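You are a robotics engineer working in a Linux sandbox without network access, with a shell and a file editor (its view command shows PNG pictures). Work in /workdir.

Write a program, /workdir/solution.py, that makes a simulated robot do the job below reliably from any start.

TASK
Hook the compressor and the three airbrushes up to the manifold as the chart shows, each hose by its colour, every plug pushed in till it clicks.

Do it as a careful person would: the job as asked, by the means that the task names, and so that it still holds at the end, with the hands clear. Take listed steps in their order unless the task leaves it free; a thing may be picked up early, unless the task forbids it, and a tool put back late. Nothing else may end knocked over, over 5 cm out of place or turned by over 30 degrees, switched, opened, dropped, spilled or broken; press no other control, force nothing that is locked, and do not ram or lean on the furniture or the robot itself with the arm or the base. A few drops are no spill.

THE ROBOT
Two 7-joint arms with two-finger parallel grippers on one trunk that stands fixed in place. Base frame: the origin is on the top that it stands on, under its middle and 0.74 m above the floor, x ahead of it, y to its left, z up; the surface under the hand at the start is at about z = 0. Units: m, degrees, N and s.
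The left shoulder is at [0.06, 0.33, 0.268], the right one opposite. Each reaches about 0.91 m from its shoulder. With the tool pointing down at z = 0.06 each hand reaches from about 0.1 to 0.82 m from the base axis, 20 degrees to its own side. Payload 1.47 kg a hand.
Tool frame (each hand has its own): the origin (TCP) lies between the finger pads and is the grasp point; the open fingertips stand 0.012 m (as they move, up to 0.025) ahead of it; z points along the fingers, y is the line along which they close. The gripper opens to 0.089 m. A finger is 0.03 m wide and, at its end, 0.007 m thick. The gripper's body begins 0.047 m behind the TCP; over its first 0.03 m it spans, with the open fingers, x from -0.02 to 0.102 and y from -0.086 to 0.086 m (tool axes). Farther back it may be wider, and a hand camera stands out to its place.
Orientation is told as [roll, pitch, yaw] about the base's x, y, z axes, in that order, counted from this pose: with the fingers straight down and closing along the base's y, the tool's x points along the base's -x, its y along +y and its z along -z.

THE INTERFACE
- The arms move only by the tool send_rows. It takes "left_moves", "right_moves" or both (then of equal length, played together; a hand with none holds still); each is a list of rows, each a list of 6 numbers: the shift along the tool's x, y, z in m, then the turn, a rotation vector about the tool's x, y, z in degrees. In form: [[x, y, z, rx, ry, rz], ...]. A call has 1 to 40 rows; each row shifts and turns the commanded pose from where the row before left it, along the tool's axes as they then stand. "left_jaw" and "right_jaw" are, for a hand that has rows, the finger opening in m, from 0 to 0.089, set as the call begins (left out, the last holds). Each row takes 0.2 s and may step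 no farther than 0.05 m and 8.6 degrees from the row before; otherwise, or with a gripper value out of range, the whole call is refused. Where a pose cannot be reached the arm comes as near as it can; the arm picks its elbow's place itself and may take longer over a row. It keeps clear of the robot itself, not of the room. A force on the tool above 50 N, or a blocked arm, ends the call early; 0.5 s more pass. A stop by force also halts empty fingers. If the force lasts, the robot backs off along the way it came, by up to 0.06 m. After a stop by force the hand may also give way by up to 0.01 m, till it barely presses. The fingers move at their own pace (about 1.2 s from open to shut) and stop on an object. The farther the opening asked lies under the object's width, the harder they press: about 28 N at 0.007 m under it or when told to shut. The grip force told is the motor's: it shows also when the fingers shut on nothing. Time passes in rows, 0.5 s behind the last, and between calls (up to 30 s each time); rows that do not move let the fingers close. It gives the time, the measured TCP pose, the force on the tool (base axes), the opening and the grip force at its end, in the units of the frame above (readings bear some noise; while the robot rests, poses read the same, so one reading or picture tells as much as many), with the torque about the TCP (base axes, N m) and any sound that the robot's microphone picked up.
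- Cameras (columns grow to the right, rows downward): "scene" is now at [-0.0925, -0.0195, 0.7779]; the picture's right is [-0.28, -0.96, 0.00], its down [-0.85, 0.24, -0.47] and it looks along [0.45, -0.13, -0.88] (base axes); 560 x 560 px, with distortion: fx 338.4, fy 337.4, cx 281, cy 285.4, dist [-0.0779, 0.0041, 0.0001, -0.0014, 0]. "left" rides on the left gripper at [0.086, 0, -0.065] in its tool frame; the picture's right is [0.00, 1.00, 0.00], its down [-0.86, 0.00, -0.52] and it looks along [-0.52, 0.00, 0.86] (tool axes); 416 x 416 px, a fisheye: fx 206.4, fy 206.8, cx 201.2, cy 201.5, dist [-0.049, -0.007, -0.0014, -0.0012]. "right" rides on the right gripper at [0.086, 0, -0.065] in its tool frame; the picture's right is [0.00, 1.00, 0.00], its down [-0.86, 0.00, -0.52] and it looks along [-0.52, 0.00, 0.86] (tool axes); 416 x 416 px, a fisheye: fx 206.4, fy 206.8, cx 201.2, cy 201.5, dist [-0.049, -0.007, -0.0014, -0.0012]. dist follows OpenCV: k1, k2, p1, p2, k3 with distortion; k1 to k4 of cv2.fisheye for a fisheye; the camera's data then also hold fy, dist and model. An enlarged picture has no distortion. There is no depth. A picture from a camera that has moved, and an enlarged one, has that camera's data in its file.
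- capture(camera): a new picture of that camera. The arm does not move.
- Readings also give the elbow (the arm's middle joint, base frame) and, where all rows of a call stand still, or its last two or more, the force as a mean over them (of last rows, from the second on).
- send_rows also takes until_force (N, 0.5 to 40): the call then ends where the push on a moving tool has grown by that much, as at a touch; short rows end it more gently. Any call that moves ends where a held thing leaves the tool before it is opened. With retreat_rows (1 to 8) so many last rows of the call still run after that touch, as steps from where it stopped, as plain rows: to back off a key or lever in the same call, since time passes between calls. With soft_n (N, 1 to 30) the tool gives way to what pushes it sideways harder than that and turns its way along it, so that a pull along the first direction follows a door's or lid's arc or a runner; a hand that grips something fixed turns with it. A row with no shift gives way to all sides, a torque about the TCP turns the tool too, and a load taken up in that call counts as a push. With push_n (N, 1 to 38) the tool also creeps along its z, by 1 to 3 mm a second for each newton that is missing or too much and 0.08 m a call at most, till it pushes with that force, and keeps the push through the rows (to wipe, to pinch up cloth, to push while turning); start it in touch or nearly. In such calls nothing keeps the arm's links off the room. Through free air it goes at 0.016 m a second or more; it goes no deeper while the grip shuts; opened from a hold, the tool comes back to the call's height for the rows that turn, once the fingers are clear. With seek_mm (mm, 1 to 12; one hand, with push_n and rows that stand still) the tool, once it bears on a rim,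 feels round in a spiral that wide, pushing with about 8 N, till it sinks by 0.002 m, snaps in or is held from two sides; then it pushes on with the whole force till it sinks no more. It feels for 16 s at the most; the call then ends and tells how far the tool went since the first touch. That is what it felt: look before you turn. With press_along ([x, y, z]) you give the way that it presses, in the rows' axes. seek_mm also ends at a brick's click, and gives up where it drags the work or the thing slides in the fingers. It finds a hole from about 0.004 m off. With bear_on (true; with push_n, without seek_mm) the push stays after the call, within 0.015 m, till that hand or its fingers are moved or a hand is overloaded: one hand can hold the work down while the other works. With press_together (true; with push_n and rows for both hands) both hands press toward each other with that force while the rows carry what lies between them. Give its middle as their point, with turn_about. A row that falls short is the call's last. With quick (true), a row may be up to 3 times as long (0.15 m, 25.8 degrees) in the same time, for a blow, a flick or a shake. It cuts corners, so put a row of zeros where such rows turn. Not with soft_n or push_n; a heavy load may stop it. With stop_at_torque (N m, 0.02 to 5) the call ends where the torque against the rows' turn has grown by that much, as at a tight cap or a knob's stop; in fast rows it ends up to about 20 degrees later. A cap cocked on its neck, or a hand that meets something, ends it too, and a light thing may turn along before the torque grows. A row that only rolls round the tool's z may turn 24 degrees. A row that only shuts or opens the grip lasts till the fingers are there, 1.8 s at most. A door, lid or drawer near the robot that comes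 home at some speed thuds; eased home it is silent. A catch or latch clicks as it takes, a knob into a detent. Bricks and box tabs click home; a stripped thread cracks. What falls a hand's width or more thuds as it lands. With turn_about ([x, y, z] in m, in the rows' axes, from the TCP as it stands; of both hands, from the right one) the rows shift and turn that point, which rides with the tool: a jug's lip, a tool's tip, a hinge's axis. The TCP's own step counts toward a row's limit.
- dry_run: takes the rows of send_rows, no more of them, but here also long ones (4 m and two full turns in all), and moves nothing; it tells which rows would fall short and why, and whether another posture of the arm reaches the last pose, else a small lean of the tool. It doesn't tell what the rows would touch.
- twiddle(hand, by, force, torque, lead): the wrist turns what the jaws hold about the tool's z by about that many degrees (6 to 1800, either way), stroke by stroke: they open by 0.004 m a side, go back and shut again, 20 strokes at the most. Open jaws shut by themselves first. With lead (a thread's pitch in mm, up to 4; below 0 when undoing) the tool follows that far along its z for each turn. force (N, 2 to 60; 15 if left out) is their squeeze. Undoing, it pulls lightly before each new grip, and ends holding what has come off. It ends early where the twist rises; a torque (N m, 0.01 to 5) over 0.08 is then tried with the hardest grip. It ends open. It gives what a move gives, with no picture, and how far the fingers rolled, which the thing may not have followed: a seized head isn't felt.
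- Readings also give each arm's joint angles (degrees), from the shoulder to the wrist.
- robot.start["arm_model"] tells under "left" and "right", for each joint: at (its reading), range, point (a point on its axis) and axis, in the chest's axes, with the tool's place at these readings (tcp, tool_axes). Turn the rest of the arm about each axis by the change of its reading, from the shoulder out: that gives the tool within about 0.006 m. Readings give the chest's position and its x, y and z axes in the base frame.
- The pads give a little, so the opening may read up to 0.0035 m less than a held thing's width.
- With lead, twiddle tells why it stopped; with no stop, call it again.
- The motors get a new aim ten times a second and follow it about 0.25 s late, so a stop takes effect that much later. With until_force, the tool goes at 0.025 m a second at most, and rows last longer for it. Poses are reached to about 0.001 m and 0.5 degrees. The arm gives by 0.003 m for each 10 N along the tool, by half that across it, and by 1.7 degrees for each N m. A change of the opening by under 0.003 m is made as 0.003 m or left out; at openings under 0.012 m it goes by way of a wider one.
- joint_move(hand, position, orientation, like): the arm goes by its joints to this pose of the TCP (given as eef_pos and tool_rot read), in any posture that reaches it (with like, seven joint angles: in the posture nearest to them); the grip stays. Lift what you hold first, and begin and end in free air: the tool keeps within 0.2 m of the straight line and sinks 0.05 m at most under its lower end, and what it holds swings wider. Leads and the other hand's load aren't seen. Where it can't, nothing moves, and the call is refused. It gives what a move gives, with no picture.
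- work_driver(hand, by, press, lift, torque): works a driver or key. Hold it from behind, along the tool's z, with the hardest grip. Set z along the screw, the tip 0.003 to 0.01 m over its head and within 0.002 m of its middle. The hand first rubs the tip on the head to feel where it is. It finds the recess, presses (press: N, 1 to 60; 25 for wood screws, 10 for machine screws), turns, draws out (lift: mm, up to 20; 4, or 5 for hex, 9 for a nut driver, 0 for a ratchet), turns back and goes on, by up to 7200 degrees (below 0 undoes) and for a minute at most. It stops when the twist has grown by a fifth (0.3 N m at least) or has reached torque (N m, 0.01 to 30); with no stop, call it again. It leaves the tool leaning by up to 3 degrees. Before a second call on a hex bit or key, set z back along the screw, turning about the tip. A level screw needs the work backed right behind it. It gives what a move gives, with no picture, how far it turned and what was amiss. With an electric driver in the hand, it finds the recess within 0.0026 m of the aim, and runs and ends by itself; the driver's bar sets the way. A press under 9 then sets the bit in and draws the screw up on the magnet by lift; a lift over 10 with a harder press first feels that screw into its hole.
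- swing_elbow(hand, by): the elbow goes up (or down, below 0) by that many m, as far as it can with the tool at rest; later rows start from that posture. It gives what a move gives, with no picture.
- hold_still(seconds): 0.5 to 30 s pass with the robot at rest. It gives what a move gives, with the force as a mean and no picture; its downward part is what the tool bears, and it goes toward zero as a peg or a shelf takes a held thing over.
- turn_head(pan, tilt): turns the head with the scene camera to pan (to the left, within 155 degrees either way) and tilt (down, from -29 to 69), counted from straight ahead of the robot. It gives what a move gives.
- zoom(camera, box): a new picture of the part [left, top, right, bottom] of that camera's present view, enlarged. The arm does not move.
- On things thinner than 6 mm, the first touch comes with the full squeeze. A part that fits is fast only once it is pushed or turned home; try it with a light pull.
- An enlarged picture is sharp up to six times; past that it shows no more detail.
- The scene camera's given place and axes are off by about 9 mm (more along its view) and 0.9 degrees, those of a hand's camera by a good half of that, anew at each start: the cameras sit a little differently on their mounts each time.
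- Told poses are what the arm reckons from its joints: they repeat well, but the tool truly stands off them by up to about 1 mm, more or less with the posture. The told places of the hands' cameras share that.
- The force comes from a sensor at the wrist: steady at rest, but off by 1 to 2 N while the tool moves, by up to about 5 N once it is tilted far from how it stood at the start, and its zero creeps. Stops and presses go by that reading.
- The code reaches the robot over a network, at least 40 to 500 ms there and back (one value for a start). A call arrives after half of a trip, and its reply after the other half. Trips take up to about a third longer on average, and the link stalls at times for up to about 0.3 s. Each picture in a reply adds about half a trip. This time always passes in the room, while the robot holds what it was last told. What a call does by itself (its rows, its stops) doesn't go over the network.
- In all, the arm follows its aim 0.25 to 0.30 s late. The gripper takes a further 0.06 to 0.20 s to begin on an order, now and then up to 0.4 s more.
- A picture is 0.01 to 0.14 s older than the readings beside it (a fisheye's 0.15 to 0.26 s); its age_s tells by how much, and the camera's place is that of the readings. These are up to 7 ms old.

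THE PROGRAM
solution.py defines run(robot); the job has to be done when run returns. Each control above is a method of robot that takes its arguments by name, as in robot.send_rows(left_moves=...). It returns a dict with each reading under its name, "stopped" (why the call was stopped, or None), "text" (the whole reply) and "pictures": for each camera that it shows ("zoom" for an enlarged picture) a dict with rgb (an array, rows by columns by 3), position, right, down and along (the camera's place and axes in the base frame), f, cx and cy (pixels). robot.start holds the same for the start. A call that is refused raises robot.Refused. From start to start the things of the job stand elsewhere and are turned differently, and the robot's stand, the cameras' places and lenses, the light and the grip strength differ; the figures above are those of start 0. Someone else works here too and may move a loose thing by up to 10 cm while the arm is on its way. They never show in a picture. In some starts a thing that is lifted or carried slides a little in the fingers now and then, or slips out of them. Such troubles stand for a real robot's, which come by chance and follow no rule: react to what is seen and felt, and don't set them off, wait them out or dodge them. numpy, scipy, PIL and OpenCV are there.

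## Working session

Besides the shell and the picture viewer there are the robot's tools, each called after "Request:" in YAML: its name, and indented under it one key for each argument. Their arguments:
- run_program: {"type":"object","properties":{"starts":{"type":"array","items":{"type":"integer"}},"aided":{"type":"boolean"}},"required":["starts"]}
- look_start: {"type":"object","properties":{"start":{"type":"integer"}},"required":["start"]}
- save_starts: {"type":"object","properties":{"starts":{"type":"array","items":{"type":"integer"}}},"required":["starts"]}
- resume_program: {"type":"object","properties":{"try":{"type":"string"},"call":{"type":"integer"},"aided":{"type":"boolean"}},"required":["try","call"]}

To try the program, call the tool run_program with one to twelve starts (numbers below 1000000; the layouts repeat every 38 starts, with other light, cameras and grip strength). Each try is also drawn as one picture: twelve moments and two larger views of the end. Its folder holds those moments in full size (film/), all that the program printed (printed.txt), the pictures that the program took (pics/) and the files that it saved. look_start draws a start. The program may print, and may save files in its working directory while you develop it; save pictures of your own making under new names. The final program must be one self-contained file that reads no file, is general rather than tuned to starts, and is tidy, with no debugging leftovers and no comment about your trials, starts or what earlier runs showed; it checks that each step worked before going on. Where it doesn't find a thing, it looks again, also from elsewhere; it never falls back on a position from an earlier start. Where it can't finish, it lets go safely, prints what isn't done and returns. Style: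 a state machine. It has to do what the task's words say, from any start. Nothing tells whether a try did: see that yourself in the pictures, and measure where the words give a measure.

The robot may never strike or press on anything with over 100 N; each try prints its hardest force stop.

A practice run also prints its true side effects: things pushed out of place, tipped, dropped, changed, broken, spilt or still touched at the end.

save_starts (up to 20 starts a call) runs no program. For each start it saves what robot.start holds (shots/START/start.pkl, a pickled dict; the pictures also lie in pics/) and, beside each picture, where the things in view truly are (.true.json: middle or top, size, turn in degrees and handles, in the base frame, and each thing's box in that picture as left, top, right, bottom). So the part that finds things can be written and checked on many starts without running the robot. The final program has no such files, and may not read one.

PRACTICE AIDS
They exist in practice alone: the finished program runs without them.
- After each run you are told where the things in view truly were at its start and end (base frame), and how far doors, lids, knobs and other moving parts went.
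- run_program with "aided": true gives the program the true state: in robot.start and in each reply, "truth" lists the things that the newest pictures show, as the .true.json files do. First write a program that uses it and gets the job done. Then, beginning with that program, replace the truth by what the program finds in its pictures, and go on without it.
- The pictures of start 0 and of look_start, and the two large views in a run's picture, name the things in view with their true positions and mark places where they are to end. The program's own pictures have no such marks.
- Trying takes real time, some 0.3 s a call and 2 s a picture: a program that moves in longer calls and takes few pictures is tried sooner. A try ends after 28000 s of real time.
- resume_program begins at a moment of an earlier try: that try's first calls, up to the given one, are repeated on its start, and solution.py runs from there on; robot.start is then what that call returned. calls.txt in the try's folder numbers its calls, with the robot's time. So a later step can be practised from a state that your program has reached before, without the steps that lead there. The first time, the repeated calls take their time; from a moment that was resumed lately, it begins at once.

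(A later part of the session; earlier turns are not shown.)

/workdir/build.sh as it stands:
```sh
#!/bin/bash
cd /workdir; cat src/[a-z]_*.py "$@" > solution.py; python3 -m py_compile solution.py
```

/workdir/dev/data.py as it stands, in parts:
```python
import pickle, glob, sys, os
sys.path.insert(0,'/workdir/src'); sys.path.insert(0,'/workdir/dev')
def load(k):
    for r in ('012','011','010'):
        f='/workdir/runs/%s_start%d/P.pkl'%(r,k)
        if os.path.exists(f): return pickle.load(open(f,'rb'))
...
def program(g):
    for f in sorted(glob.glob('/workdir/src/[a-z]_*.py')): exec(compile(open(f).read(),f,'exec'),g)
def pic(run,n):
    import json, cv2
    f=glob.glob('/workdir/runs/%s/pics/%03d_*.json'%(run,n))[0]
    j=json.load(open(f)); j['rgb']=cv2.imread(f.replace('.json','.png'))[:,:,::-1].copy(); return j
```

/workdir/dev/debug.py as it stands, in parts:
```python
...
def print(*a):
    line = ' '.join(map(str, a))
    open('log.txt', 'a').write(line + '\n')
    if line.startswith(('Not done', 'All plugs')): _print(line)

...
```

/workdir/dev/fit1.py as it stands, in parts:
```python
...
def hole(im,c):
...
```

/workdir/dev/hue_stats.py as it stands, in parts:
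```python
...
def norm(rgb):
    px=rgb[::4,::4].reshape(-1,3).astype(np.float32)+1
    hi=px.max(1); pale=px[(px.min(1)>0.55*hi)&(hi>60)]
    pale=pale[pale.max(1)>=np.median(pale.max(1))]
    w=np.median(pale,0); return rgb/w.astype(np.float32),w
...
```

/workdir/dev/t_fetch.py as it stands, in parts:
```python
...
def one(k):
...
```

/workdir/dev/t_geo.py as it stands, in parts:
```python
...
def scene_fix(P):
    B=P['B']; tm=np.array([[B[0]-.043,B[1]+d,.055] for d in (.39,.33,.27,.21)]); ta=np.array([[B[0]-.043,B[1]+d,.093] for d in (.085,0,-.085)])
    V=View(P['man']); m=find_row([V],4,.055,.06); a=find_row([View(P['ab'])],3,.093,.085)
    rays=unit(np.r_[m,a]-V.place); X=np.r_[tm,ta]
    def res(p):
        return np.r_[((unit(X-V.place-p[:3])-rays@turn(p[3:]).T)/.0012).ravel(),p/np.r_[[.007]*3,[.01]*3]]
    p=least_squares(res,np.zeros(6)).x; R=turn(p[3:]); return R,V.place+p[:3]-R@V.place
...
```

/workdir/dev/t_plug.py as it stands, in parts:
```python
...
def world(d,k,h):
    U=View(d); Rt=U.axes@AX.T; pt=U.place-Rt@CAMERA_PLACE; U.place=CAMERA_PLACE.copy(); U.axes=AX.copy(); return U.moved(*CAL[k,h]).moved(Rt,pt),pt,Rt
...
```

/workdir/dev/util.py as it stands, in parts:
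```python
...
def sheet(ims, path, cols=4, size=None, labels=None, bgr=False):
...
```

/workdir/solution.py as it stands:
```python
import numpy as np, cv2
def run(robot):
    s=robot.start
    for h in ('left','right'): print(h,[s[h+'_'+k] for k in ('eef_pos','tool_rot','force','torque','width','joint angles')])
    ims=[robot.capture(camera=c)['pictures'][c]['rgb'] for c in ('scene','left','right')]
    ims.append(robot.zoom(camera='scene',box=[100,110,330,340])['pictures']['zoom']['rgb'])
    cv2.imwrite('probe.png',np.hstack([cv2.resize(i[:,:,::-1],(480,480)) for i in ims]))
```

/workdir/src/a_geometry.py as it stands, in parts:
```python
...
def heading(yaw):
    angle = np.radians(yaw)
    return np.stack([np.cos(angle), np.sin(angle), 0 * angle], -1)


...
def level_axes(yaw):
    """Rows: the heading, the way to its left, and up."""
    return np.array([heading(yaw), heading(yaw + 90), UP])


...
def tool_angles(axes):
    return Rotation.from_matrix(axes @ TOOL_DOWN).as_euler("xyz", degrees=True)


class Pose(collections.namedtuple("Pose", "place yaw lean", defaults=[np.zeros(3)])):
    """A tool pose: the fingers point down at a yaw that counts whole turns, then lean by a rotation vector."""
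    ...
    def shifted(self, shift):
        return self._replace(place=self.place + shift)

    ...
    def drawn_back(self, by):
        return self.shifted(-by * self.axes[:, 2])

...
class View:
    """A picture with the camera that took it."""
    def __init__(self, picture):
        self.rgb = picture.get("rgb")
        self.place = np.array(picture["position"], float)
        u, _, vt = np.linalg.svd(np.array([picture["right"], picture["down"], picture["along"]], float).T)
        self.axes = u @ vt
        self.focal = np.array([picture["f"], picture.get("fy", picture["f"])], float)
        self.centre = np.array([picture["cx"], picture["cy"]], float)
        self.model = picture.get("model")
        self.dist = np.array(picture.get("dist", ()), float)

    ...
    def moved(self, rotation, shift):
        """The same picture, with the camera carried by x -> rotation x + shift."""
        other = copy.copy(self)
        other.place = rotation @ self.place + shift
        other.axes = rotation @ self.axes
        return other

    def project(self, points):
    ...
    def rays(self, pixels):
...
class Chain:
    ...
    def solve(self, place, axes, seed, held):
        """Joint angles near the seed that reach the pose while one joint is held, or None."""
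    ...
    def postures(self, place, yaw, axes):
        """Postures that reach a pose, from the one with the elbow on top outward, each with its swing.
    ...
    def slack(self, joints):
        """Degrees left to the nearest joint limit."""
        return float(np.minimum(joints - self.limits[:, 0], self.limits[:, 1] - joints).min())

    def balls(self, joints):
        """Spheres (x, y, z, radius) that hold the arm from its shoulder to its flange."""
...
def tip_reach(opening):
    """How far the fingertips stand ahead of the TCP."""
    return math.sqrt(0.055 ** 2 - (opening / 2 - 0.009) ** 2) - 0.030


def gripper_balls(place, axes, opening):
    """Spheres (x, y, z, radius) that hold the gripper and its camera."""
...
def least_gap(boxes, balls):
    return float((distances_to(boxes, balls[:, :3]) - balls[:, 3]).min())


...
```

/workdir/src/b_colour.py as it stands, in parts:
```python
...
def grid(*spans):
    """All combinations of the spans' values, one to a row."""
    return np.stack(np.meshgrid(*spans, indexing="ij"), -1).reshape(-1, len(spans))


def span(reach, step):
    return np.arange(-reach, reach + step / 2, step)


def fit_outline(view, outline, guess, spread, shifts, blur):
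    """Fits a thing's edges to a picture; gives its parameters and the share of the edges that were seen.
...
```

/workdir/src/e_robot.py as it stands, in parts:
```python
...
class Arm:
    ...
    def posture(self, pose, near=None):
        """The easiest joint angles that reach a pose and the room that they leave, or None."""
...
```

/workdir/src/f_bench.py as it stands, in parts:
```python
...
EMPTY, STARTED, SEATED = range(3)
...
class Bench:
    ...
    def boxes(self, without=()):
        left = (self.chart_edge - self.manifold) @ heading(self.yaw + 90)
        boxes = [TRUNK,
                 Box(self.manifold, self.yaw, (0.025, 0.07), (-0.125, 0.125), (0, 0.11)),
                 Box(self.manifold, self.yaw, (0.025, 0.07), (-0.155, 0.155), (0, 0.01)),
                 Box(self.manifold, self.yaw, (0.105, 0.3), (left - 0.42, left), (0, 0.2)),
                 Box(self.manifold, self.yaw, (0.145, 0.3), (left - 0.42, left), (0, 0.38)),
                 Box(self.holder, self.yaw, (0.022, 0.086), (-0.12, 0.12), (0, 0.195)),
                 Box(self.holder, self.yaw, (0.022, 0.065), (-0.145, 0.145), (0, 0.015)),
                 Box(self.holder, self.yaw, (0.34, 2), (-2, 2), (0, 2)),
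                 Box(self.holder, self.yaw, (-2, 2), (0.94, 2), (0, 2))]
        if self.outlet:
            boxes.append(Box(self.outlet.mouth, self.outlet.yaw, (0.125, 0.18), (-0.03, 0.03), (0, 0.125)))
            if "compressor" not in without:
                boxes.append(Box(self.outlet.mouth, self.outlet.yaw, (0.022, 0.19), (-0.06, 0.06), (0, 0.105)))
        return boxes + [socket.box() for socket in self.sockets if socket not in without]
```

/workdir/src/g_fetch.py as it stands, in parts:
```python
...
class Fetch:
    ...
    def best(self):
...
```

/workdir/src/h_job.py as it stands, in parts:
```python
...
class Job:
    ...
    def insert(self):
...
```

View /workdir/runs/017_start0/probe.png

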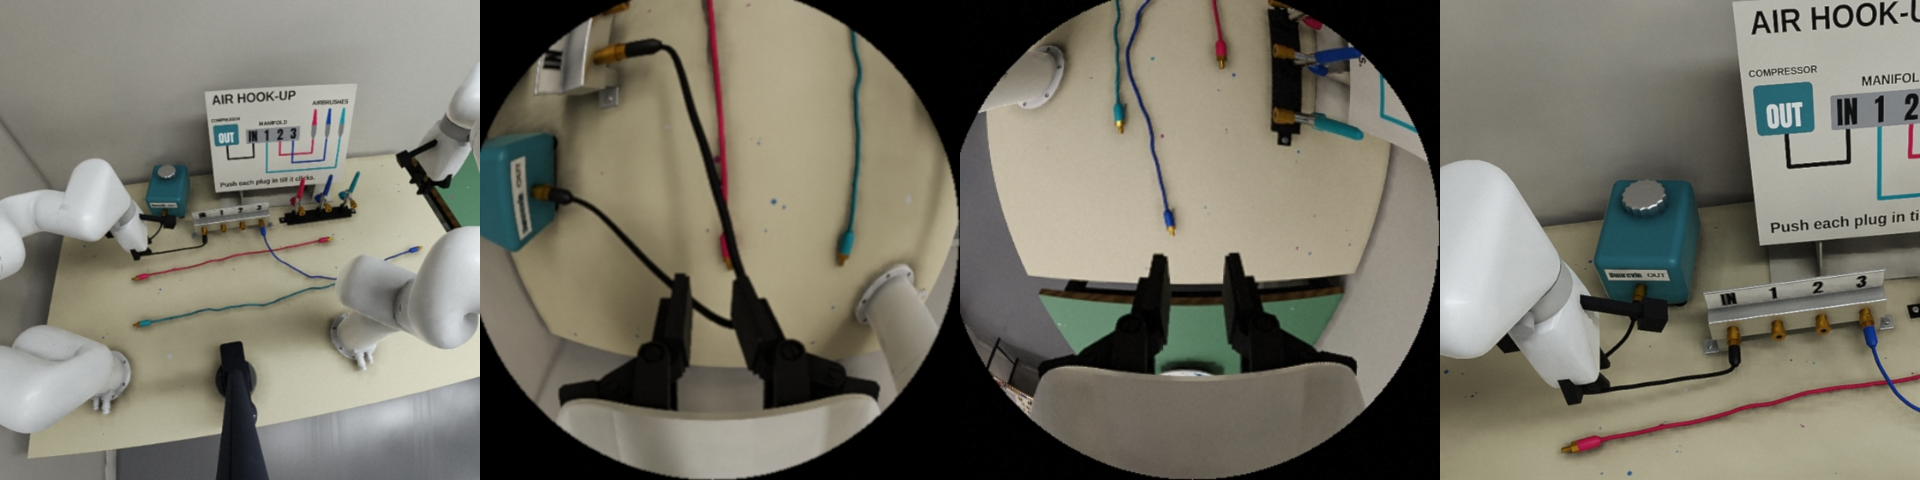

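```bash
cd /workdir && ./build.sh dev/debug.py && cat > dev/handpics.py <<'E'
# hand zooms of a run between picture numbers: python3 dev/handpics.py run first last
import sys, json
sys.path.insert(0,'dev'); from data import *; from util import *
ims=[];labs=[]
for spec in sys.argv[1:]:
    run,a,b=spec.split(':'); d='runs/%s/pics/'%run
    for f in sorted((f for f in os.listdir(d) if f.endswith('zoom.json')),key=lambda f:int(f.split('_')[0])):
        n=int(f.split('_')[0]); j=json.load(open(d+f))
        if int(a)<=n<=int(b) and j['position'][2]<.25:
            ims.append(cv2.imread(d+f.replace('json','png'))); labs.append('%s %d (%.2f %.2f)'%(run[9:],n,*j['position'][:2]))
print(len(ims)); sheet(ims[:18],'v/a.png',cols=6,size=270,labels=labs,bgr=True)
E
python3 dev/handpics.py 016_start1:50:200 016_start0:120:160 016_start5:130:330
```

```text
16
```

View /workdir/v/a.png

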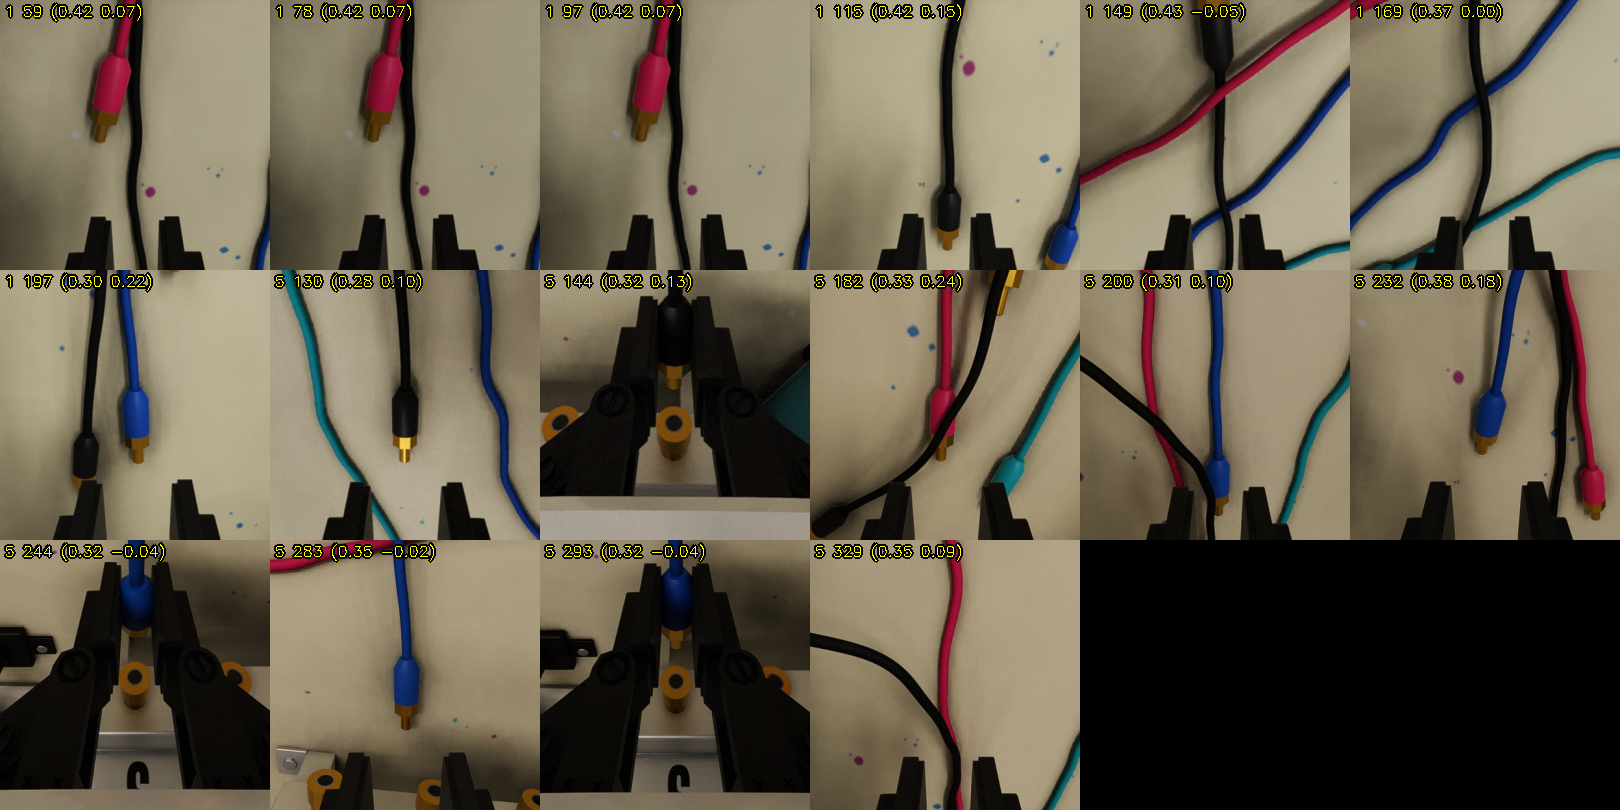

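```bash
cd /workdir && grep -B7 -A6 "has come out" runs/016_start5/log.txt | cut -c1-170; echo; grep -B8 -A3 "regrip \[0. 0. 0.\] 0.027" runs/016_start14/log.txt | cut -c1-170; python3 - <<'E'
import re,glob,numpy as np
rows=[]
for f in sorted(glob.glob('runs/016*/log.txt')):
    L=open(f).read().split('\n')
    for i,l in enumerate(L):
        m=re.match(r'    fit (\S+) (\S+) (\S+) \| (\S+) (\S+) s(\S+) free (\S+) (\S+) (\S+) \| (\S+) (\S+) s(\S+) hole.*TRUE (\S+) (\S+) (\S+) y(\S+) t(\S+)',l)
        if m: rows.append([float(x) for x in m.groups()])
R=np.array(rows); np.set_printoptions(precision=2,suppress=True,linewidth=200)
print(len(R)); print('true z',np.sort(R[:,14])); print('free z - true z',np.sort(R[:,8]-R[:,14])); print('fit x - true',np.sort(R[:,0]-R[:,12])); print('fit y - true',np.sort(R[:,1]-R[:,13])); print('true x',np.sort(R[:,12]));print('tilt',np.sort(R[:,16])); print('share',np.sort(R[:,5]),np.sort(R[:,11]))
E
```

```text
    push 16.8/15 ['snap']
manifold IN: the black plug is in
pick: there is no room for the fingers
  fetch port 3 [0.296 0.245] 96: left hose l0.06 lean(0, 0) at [0.301 0.189] 94 to [0.376 0.219] 88 -> [0.379 0.275] 88 c0.11 t159
    fit -0.7 0.7 -0.0 | -0.8 -0.5 s0.20 free 0.9 0.2 -1.6 | 0.8 -8.4 s0.60 hole -3.7 -1.2 l0.74 at 470.7 -44.9 TRUE -3.5 -0.2 2.5 y-27 t75
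    push 8.0/0 8.5/10 8.7/17 []
    push 9.0/26 9.4/34 12.5/38 15.7/37 25.7/30 []
port 3: the plug has come out
    fit -1.0 -0.0 -0.2 | 0.1 -0.3 s0.77 free 0.2 -0.0 -1.4 | 0.2 0.8 s0.87 hole 0.4 -0.0 l0.74 at 471.1 -44.9 TRUE -0.3 -0.3 -0.1 y-1 t89
    push 5.5/6 8.6/12 11.6/10 12.6/16 []
    push 13.6/24 18.0/25 ['snap']
port 3: the blue plug is in
  fetch port 2 [0.304 0.34 ] 101: left hose l0.17 lean(0, 0) at [0.338 0.176] 96 to [0.398 0.356] 92 -> [0.368 0.49 ] 163 c0.23 t288
fetch: there is no room for the fingers

    fit -2.1 -0.0 -0.1 | -0.0 -0.2 s0.70 free 1.1 -0.2 -3.1 | -0.0 2.3 s0.90 hole -3.7 -1.3 l0.79 at 472.5 85.8 TRUE -1.7 -0.3 -0.3 y0 t90
    push 3.1/9 9.5/5 11.1/14 11.2/13 11.3/15 []
    push 15.9/17 ['snap']
manifold IN: the black plug is in
  fetch port 3 [0.417 0.132] 32: left hose l0.06 lean(0, 0) at [0.37  0.102] 32 to [0.385 0.117] 81 -> [0.393 0.172] 81 c0.12 t138
    fit -3.1 -0.7 -0.0 | 0.9 -0.6 s0.37 free -3.1 -0.2 -0.3 | -0.5 -7.7 s0.80 hole -2.7 -1.2 l0.71 at 473.1 -93.8 TRUE -4.2 -1.0 1.4 y-4 t81
    push 6.8/4 8.4/12 8.6/16 []
    push 8.7/24 9.1/33 10.0/38 11.7/39 14.6/39 20.6/34 20.8/48 []
  regrip [0. 0. 0.] 0.02744393669920553
    push 11.6/10 13.5/16 18.4/16 ['snap']
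port 3: the blue plug is in
    fit -4.6 -0.1 -0.1 | 0.3 0.7 s0.90 free -3.1 0.1 -1.5 | 0.0 1.7 s0.93 hole -3.0 -0.7 l0.73 at 473.1 -34.0 TRUE -4.1 -0.5 -0.2 y0 t90
46
true z [-1.2 -0.6 -0.6 -0.5 -0.5 -0.5 -0.4 -0.4 -0.4 -0.4 -0.3 -0.3 -0.3 -0.2 -0.2 -0.2 -0.1  0.  -0.  -0.   0.1  0.1  0.1  0.1  0.3  0.3  0.3  0.3  0.4  0.4  0.5  0.6  0.6  0.6  0.6  0.7  0.7  0.7  1.
  1.   1.1  1.1  1.1  1.4  1.8  2.5]
free z - true z [-4.1 -3.7 -3.1 -2.8 -2.7 -2.6 -2.5 -2.4 -2.4 -2.3 -2.2 -2.1 -2.  -2.  -2.  -2.  -1.9 -1.9 -1.7 -1.7 -1.6 -1.6 -1.3 -1.3 -1.3 -1.3 -1.3 -1.2 -1.2 -1.2 -1.1 -1.1 -1.1 -1.  -0.9 -0.8 -0.8 -0.8 -0.7
 -0.7 -0.6 -0.5 -0.3 -0.2  0.1  0.1]
fit x - true [-2.5 -2.  -2.  -2.  -1.9 -1.9 -1.7 -1.5 -1.4 -1.3 -1.2 -1.2 -1.1 -1.1 -0.9 -0.8 -0.8 -0.8 -0.8 -0.7 -0.7 -0.7 -0.6 -0.6 -0.5 -0.5 -0.5 -0.4 -0.4 -0.3 -0.3 -0.3 -0.1 -0.1  0.1  0.2  0.2  0.3  0.4
  0.7  0.8  1.   1.   1.1  1.6  2.8]
fit y - true [-1.4 -1.3 -1.  -1.  -1.  -0.9 -0.8 -0.7 -0.6 -0.6 -0.4 -0.3 -0.3 -0.3 -0.2 -0.2 -0.2 -0.2 -0.1 -0.1  0.   0.1  0.1  0.2  0.3  0.3  0.3  0.3  0.3  0.3  0.4  0.6  0.6  0.7  0.7  0.8  0.9  0.9  0.9
  1.   1.1  1.1  1.1  1.2  1.2  1.4]
true x [-4.7 -4.5 -4.4 -4.3 -4.2 -4.1 -4.  -4.  -3.9 -3.5 -3.4 -3.4 -3.4 -3.3 -3.1 -3.  -2.9 -2.9 -2.7 -2.7 -2.7 -2.6 -2.6 -2.4 -2.2 -2.1 -2.  -1.9 -1.9 -1.9 -1.8 -1.7 -1.7 -1.7 -1.5 -1.5 -1.4 -1.3 -1.2
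 -1.2 -1.2 -0.9 -0.8 -0.6 -0.5 -0.3]
tilt [75. 81. 84. 85. 85. 87. 88. 89. 89. 90. 90. 90. 90. 90. 90. 90. 90. 90. 90. 90. 90. 90. 90. 90. 90. 90. 90. 90. 90. 90. 90. 90. 90. 90. 90. 90. 90. 91. 91. 91. 91. 92. 92. 93. 93. 93.]
share [0.2  0.37 0.57 0.57 0.6  0.6  0.63 0.63 0.67 0.7  0.7  0.7  0.7  0.73 0.73 0.73 0.73 0.73 0.73 0.73 0.73 0.77 0.77 0.77 0.77 0.77 0.77 0.77 0.8  0.8  0.8  0.8  0.8  0.83 0.83 0.83 0.83 0.87 0.87
 0.87 0.87 0.9  0.9  0.9  0.9  0.93] [0.6  0.6  0.7  0.7  0.73 0.73 0.73 0.77 0.77 0.77 0.77 0.8  0.8  0.8  0.8  0.8  0.83 0.83 0.83 0.83 0.83 0.83 0.83 0.87 0.87 0.87 0.87 0.87 0.87 0.87 0.87 0.9  0.9  0.9  0.93 0.93 0.93 0.93 0.93
 0.93 0.93 0.93 0.93 0.97 0.97 1.  ]
```

```bash
cd /workdir && cat > dev/t_aim.py <<'E'
import sys; sys.path.insert(0,'dev'); from data import *; from util import *
program(globals()); np.set_printoptions(precision=1,suppress=True,linewidth=200)
rows=[]
for f in sorted(glob.glob('runs/016*/aim*.pkl')):
    d=pickle.load(open(f,'rb')); v=View.__new__(View); v.__dict__=d['view']; g=d['guess']; s=d['socket']; A=level_axes(s['yaw'])
    if not d['truth']: continue
    t=min(d['truth'],key=lambda t:np.linalg.norm(t['centre']-g[:3]))
    outline=functools.partial(plug_outline,v,s['colour'],held=True)
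    shifts=grid(span(.012,.001),span(.002,.001),[0.])@A; res=[]
    for p in (0,-8,-16,8):
        g2=g.copy(); g2[4]=math.radians(p)
        r,sh=fit_outline(v,outline,g2,[.01,.01,.01,.1,.1],shifts,.0012); res.append((sh,r))
    sh,r=max(res,key=lambda x:x[0]); pit=np.degrees([x[1][4] for x in res])
    rows.append([*(A@(r[:3]-t['centre'])*1000),np.degrees(r[4]),t['tilt']-90,sh])
    if abs(t['tilt']-90)>3.5 or abs(np.degrees(r[4]))>3.5: print(f[9:],round(t['tilt']-90),pit,[round(x[0],2) for x in res],np.array(rows[-1][:3]))
R=np.array(rows); print(R.mean(0),R.std(0))
E
python3 dev/t_aim.py
cat > dev/t_regrip.py <<'E'
exec(open('dev/t_fetch.py').read().split("    job.views=")[0]+'''
    for s in b.fixed: s.state=SEATED
    so=b.outlet; so.state=STARTED; rig.boxes=b.boxes(without=[so]); out=[]
    middle=so.mouth+(STARTED_DEPTH-TRUE_TIP)*so.way
    for arm in (job.right,job.left):
      o=[]
      for roll,pitch in itertools.product((15,8,0,-8,-15),(0,-10,-20)):
        pose=Pose(middle-GRASP_BEHIND*so.way,so.yaw,np.array([roll,pitch,0])@level_axes(so.yaw)).drawn_back(.016)
        hand=least_gap(rig.boxes,gripper_balls(pose.place,pose.axes,.025)); ps=arm.chain.postures(pose.place,pose.yaw,pose.axes)
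        sl=max([arm.chain.slack(j) for _,j in ps if least_gap(rig.boxes,arm.chain.balls(j))>0],default=-99)
        if hand>0 and sl>8: o.append('%d/%d:%.0f'%(roll,pitch,hand*1000))
      out.append(' '.join(o[:6]))
    return '%d dx%.2f dy%.2f y%.0f R %s | L %s'%(k,*(S-tm[0])[:2],yaw,*out)
for k in range(20): print(one(k))
''')
E
python3 dev/t_regrip.py
```

```text
start0/aim03.pkl 2 [  3.8  -8.9 -17.    3.9] [0.8, 0.53, 0.4, 0.7] [ 3.2 -0.2 -2.3]
start0/aim05.pkl -5 [ -4.6  -5.6 -18.5   3.5] [0.77, 0.47, 0.33, 0.53] [ 1.  -0.  -0.6]
start14/aim02.pkl -9 [ -7.4  -8.3 -17.2   6.7] [0.8, 0.67, 0.27, 0.27] [ 1.4  0.8 -1.9]
start14/aim07.pkl -6 [ -6.   -8.4 -16.3   2.1] [0.7, 0.63, 0.2, 0.5] [ 0.3  0.  -0.4]
start5/aim02.pkl -15 [ -9.   -9.3 -16.5  10.2] [0.53, 0.5, 0.5, 0.3] [ 3.6  0.2 -3.5]
start5/aim08.pkl -5 [ -4.3  -7.8 -16.1   1.9] [0.73, 0.53, 0.27, 0.53] [-0.5  0.3 -1.8]
start7/aim01.pkl 2 [  3.7  -9.8 -20.6   3.7] [0.83, 0.5, 0.53, 0.87] [ 0.4  1.2 -1.4]
start7/aim04.pkl 3 [  5.2  -7.1 -14.9   5.3] [1.0, 0.5, 0.5, 1.0] [ 1.   1.2 -2.4]
[ 0.9  0.1 -1.6  0.7 -0.7  0.9] [1.  0.7 0.9 2.8 3.  0.1]
0 dx0.10 dy0.09 y0 R 8/0:3 8/-10:1 0/0:12 0/-10:12 0/-20:10 -8/0:20 | L 8/0:3 8/-10:1 0/0:12 0/-10:12 0/-20:10 -8/0:20
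1 dx0.01 dy0.13 y5 R 15/0:30 15/-10:31 15/-20:31 8/0:30 8/-10:32 8/-20:31 | L 15/0:30 15/-10:31 15/-20:31 8/0:30 8/-10:32 8/-20:31
2 dx0.09 dy0.13 y2 R 15/0:22 15/-10:22 15/-20:21 8/0:29 8/-10:31 8/-20:30 | L 15/0:22 15/-10:22 15/-20:21 8/0:29 8/-10:31 8/-20:30
3 dx0.05 dy0.09 y36 R -15/0:6 | L -15/0:6
4 dx0.03 dy0.14 y32 R 15/0:29 15/-10:23 15/-20:17 8/0:29 8/-10:31 8/-20:26 | L 15/0:29 15/-10:23 15/-20:17 8/0:29 8/-10:31 8/-20:26
5 dx-0.01 dy0.16 y-26 R 15/0:29 15/-10:31 15/-20:31 8/0:29 8/-10:32 8/-20:31 | L 15/0:29 15/-10:31 15/-20:31 8/0:29 8/-10:32 8/-20:31
6 dx0.06 dy0.12 y10 R 15/0:6 15/-10:4 15/-20:3 8/0:17 8/-10:14 8/-20:13 | L 15/0:6 15/-10:4 15/-20:3 8/0:17 8/-10:14 8/-20:13
7 dx0.10 dy0.12 y35 R 15/-20:1 8/0:12 8/-10:7 8/-20:4 0/0:20 0/-10:15 | L 15/-20:1 8/0:12 8/-10:7 8/-20:4 0/0:20 0/-10:15
8 dx0.05 dy0.15 y-29 R 15/0:29 15/-10:31 15/-20:31 8/0:29 8/-10:32 8/-20:31 | L 15/0:29 15/-10:31 15/-20:31 8/0:29 8/-10:32 8/-20:31
9 dx0.04 dy0.08 y14 R -8/0:2 -8/-10:1 -8/-20:2 -15/0:9 -15/-10:9 -15/-20:10 | L -8/0:2 -8/-10:1 -8/-20:2 -15/0:9 -15/-10:9 -15/-20:10
10 dx0.03 dy0.15 y10 R 15/0:30 15/-10:31 15/-20:31 8/0:30 8/-10:32 8/-20:31 | L 15/0:30 15/-10:31 15/-20:31 8/0:30 8/-10:32 8/-20:31
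11 dx0.06 dy0.11 y20 R 8/0:7 8/-10:3 0/0:17 0/-10:13 0/-20:9 -8/0:24 | L 8/0:7 8/-10:3 0/0:17 0/-10:13 0/-20:9 -8/0:24
12 dx0.07 dy0.08 y35 R -15/0:2 | L -15/0:2
13 dx0.06 dy0.06 y18 R  | L 
14 dx0.02 dy0.14 y-13 R 15/0:30 15/-10:31 15/-20:31 8/0:29 8/-10:32 8/-20:31 | L 15/0:30 15/-10:31 15/-20:31 8/0:29 8/-10:32 8/-20:31
15 dx0.07 dy0.12 y29 R 15/0:7 15/-10:1 8/0:16 8/-10:10 8/-20:3 0/0:26 | L 15/0:7 15/-10:1 8/0:16 8/-10:10 8/-20:3 0/0:26
16 dx-0.02 dy0.15 y1 R 15/0:29 15/-10:31 15/-20:31 8/0:29 8/-10:32 8/-20:31 | L 15/0:29 15/-10:31 15/-20:31 8/0:29 8/-10:32 8/-20:31
17 dx0.08 dy0.12 y-4 R 15/0:16 15/-10:17 15/-20:17 8/0:26 8/-10:27 8/-20:27 | L 15/0:16 15/-10:17 15/-20:17 8/0:26 8/-10:27 8/-20:27
18 dx0.04 dy0.14 y-26 R 15/0:29 15/-10:31 15/-20:31 8/0:29 8/-10:32 8/-20:31 | L 15/0:29 15/-10:31 15/-20:31 8/0:29 8/-10:32 8/-20:31
19 dx0.03 dy0.08 y34 R -15/0:3 -15/-10:5 -15/-20:3 | L -15/0:3 -15/-10:5 -15/-20:3
```

```bash
cd /workdir && cat > dev/t_man.py <<'E'
exec(open('dev/t_geo.py').read().split("if __name__=='__main__':\n  ims=[]\n  for k in (0,1,6,16)")[0])
ims=[]
def draw(v,M,S=2):
    im=cv2.resize(np.ascontiguousarray(v.rgb),None,fx=S,fy=S,interpolation=cv2.INTER_CUBIC)
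    for y in (.125,-.125):
        for prof,c in (([(.025,0),(.025,.11),(.07,.11),(.07,0)],(255,0,0)),([(.025,.04),(.025,.075),(.06,.075),(.06,.04)],(0,255,0))):
            pts=v.project(np.array([M+[x,y,z] for x,z in prof]))*S+S/2-.5
            cv2.polylines(im,[np.int32(pts)],True,c,1)
    return cv2.resize(im,(600,600))
for k,n in ((13,'man'),(13,'scomp'),(12,'scomp'),(0,'scomp'),(13,'comp'),(13,'sleft0')):
    P=load(k); B=P['B']; M=np.array([B[0]-.043,B[1]+.3,0])
    v=View(P[n]).moved(*scene_fix(P)) if n in ('man','comp') else world(P[n],k,'left')[0]
    ims.append(draw(v,M))
sheet(ims,'v/a.png',cols=3)
E
python3 dev/t_man.py && echo ok
```

```text
ok
```

View /workdir/v/a.png

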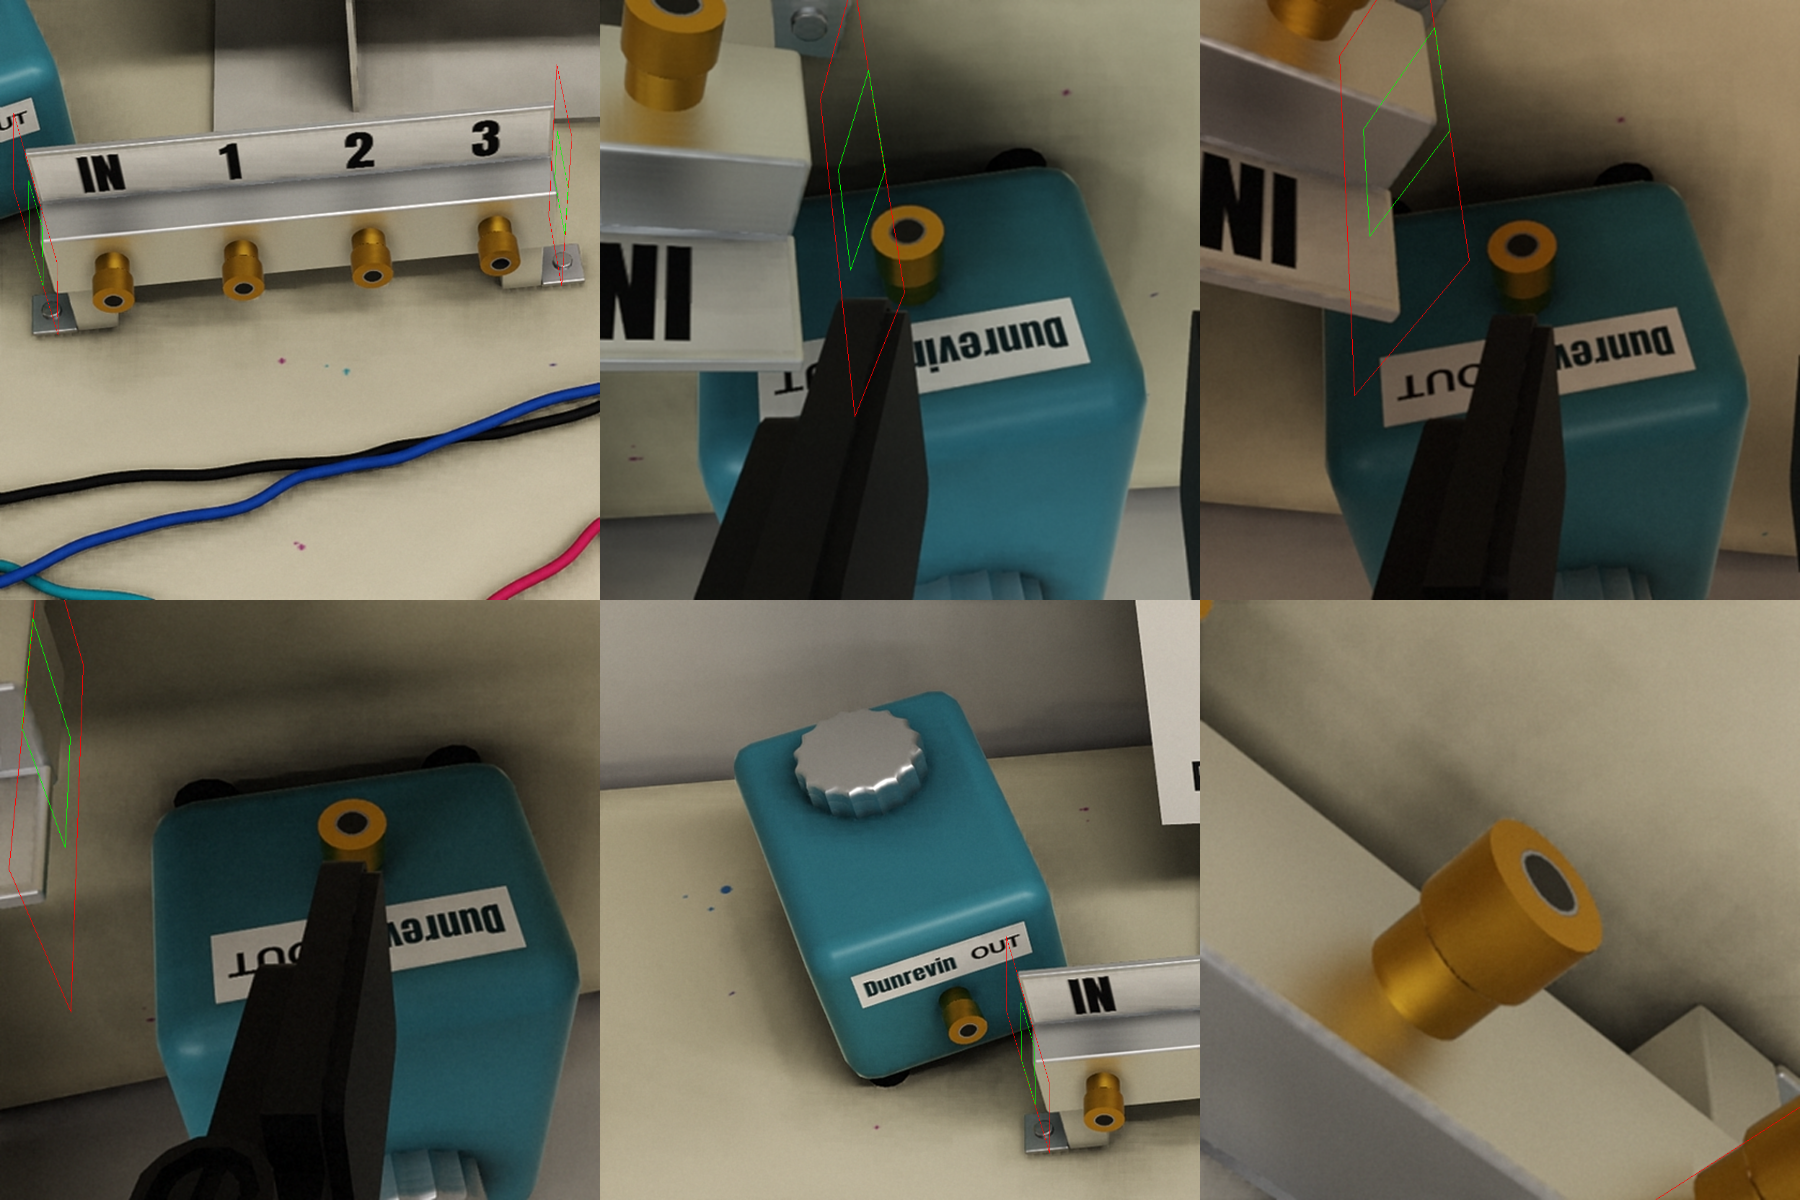

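```bash
cd /workdir && cat > dev/t_man2.py <<'E'
exec(open('dev/t_geo.py').read().split("if __name__=='__main__':\n  ims=[]\n  for k in (0,1,6,16)")[0])
V={}
for k,n in ((13,'man'),(13,'scomp'),(12,'scomp'),(0,'scomp')):
    P=load(k); B=P['B']; M=np.array([B[0]-.043,B[1]+.3,0])
    v=View(P[n]).moved(*scene_fix(P)) if n in ('man','comp') else world(P[n],k,'left')[0]
    V[k,n]=v.moved(np.eye(3),-M)
def tri(obs):
    A=np.zeros((3,3));b=np.zeros(3)
    for key,px in obs.items():
        v=V[key]; r=v.rays((np.array(px,float)+.5)*len(v.rgb)/600-.5); Q=np.eye(3)-np.outer(r,r); A+=Q; b+=Q@v.place
    X=np.linalg.solve(A,b); return X*1000,[np.linalg.norm(V[k].project(X)*600/len(V[k].rgb)-p).round(1) for k,p in obs.items()]
a,b,c,d=V
print('front top',tri({a:(43,242),b:(212,163),c:(237,122)}))
print('plate foot',tri({a:(40,205),b:(193,237),c:(190,193),d:(42,170)}))
print('plate top',tri({a:(28,155),b:(200,357),c:(197,312),d:(42,292)}))
E
python3 dev/t_man2.py
```

```text
front top (array([  9.9, 110.9,  91.6]), [np.float64(10.9), np.float64(31.2), np.float64(10.8)])
plate foot (array([ 49.2, 119.6,  69.5]), [np.float64(2.4), np.float64(45.1), np.float64(25.1), np.float64(32.1)])
plate top (array([ 52.1, 119.9, 100.8]), [np.float64(1.0), np.float64(50.4), np.float64(28.5), np.float64(39.3)])
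```

```bash
cd /workdir && python3 - <<'E'
import sys; sys.path.insert(0,'/workdir/dev'); from ed import *
sub('f_bench.py','''                 Box(self.manifold, self.yaw, (0.025, 0.07), (-0.125, 0.125), (0, 0.11)),
''','''                 Box(self.manifold, self.yaw, (0.024, 0.06), (-0.122, 0.122), (0, 0.073)),
                 Box(self.manifold, self.yaw, (0.046, 0.06), (-0.122, 0.122), (0, 0.104)),
''')
E
cat > dev/t_regrip.py <<'E'
exec(open('dev/t_fetch.py').read().split("    job.views=")[0]+'''
    for s in b.fixed: s.state=SEATED
    so=b.outlet; so.state=STARTED; out=[]
    middle=so.mouth+(STARTED_DEPTH-TRUE_TIP)*so.way
    def P_(roll,pitch,back=0): return Pose(middle-(GRASP_BEHIND+back)*so.way,so.yaw,np.array([roll,pitch,0])@level_axes(so.yaw)).drawn_back(.016)
    rig.boxes=b.boxes(without=[so])
    ins=[min(least_gap(rig.boxes,gripper_balls(*(lambda p:(p.place,p.axes))(P_(r,0,bk)),.015)) for bk in (-.006,0,.02,.04)) for r in (0,-8,-15,-22)]
    for roll in (15,8,0,-8,-15,-22):
        rig.boxes=b.boxes(without=[so]); pose=P_(roll,0); arm=job.right
        hand=least_gap(rig.boxes,gripper_balls(pose.place,pose.axes,.024))
        ps=[(arm.chain.slack(j),j) for _,j in arm.chain.postures(pose.place,pose.yaw,pose.axes) if least_gap(rig.boxes,arm.chain.balls(j))>0]
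        ps=[p for p in ps if p[0]>8]
        if hand<=0 or not ps: continue
        rig.readings.update({'right_eef_pos':pose.place,'right_tool_rot':tool_angles(pose.axes),'right_joint angles':ps[0][1],'right_width':.015})
        rig.boxes=b.boxes(without=[so,'compressor']); best=(-1,)
        for along,toward,spin,lean in itertools.product((.06,.085,.11),(-90,-120),(135,180,225),(30,42)):
            top=Pose(so.mouth+np.array([along,.04,.055])@level_axes(so.yaw),toward+spin,lean*heading(toward-90)); top=top.drawn_back(tip_reach(0))
            f=job.left.posture(top)
            if f and job.left.chain.slack(f[0])>8 and job.left.posture(top.shifted(.04*UP)): best=max(best,(round(f[1]*1000),along,toward,spin,lean))
        out.append('%d:%.0f/%s'%(roll,hand*1000,best[0]))
        if len(out)==3: break
    return '%d dx%.2f dy%.2f y%.0f ins %s  %s %s'%(k,*(S-tm[0])[:2],yaw,np.int32(np.array(ins)*1000),' '.join(out),best)
for t in Pool(2).map(one,[0,3,6,7,9,11,12,13,15,19,5,8]): print(t)
''')
E
python3 dev/t_regrip.py
```

```text
0 dx0.10 dy0.09 y0 ins [14 23 23 22]  8:5/34 0:17/32 -8:25/32 (32, 0.06, -120, 225, 42)
3 dx0.05 dy0.09 y36 ins [ 1 10 14 14]  -8:6/37 -15:14/26 -22:18/23 (23, 0.06, -90, 225, 42)
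6 dx0.06 dy0.12 y10 ins [23 23 23 22]  15:12/41 8:23/40 0:29/29 (29, 0.06, -90, 225, 42)
7 dx0.10 dy0.12 y35 ins [ 9 16 22 22]  8:12/42 0:27/37 -8:30/37 (37, 0.06, -120, 135, 42)
9 dx0.04 dy0.08 y14 ins [ 5 14 21 22]  0:4/35 -8:12/23 -15:19/20 (20, 0.06, -120, 225, 42)
11 dx0.06 dy0.11 y20 ins [23 23 23 22]  15:3/41 8:13/41 0:22/36 (36, 0.06, -90, 225, 42)
12 dx0.07 dy0.08 y35 ins [-4  2  1  1]  -8:1/37 -15:8/27 -22:13/22 (22, 0.06, -90, 225, 42)
13 dx0.06 dy0.06 y18 ins [-5 -1  2  2]  -15:1/21 -22:1/17 (17, 0.085, -90, 225, 42)
15 dx0.07 dy0.12 y29 ins [20 23 23 22]  15:11/43 8:23/43 0:29/36 (36, 0.06, -120, 135, 42)
19 dx0.03 dy0.08 y34 ins [ 6 14 14 14]  0:2/36 -8:11/36 -15:16/27 (27, 0.06, -90, 225, 42)
5 dx-0.01 dy0.16 y-26 ins [23 23 23 22]  15:29/42 8:29/36 (36, 0.06, -120, 225, 42)
8 dx0.05 dy0.15 y-29 ins [23 23 23 22]  15:29/43 8:29/34 (34, 0.06, -120, 225, 42)
```

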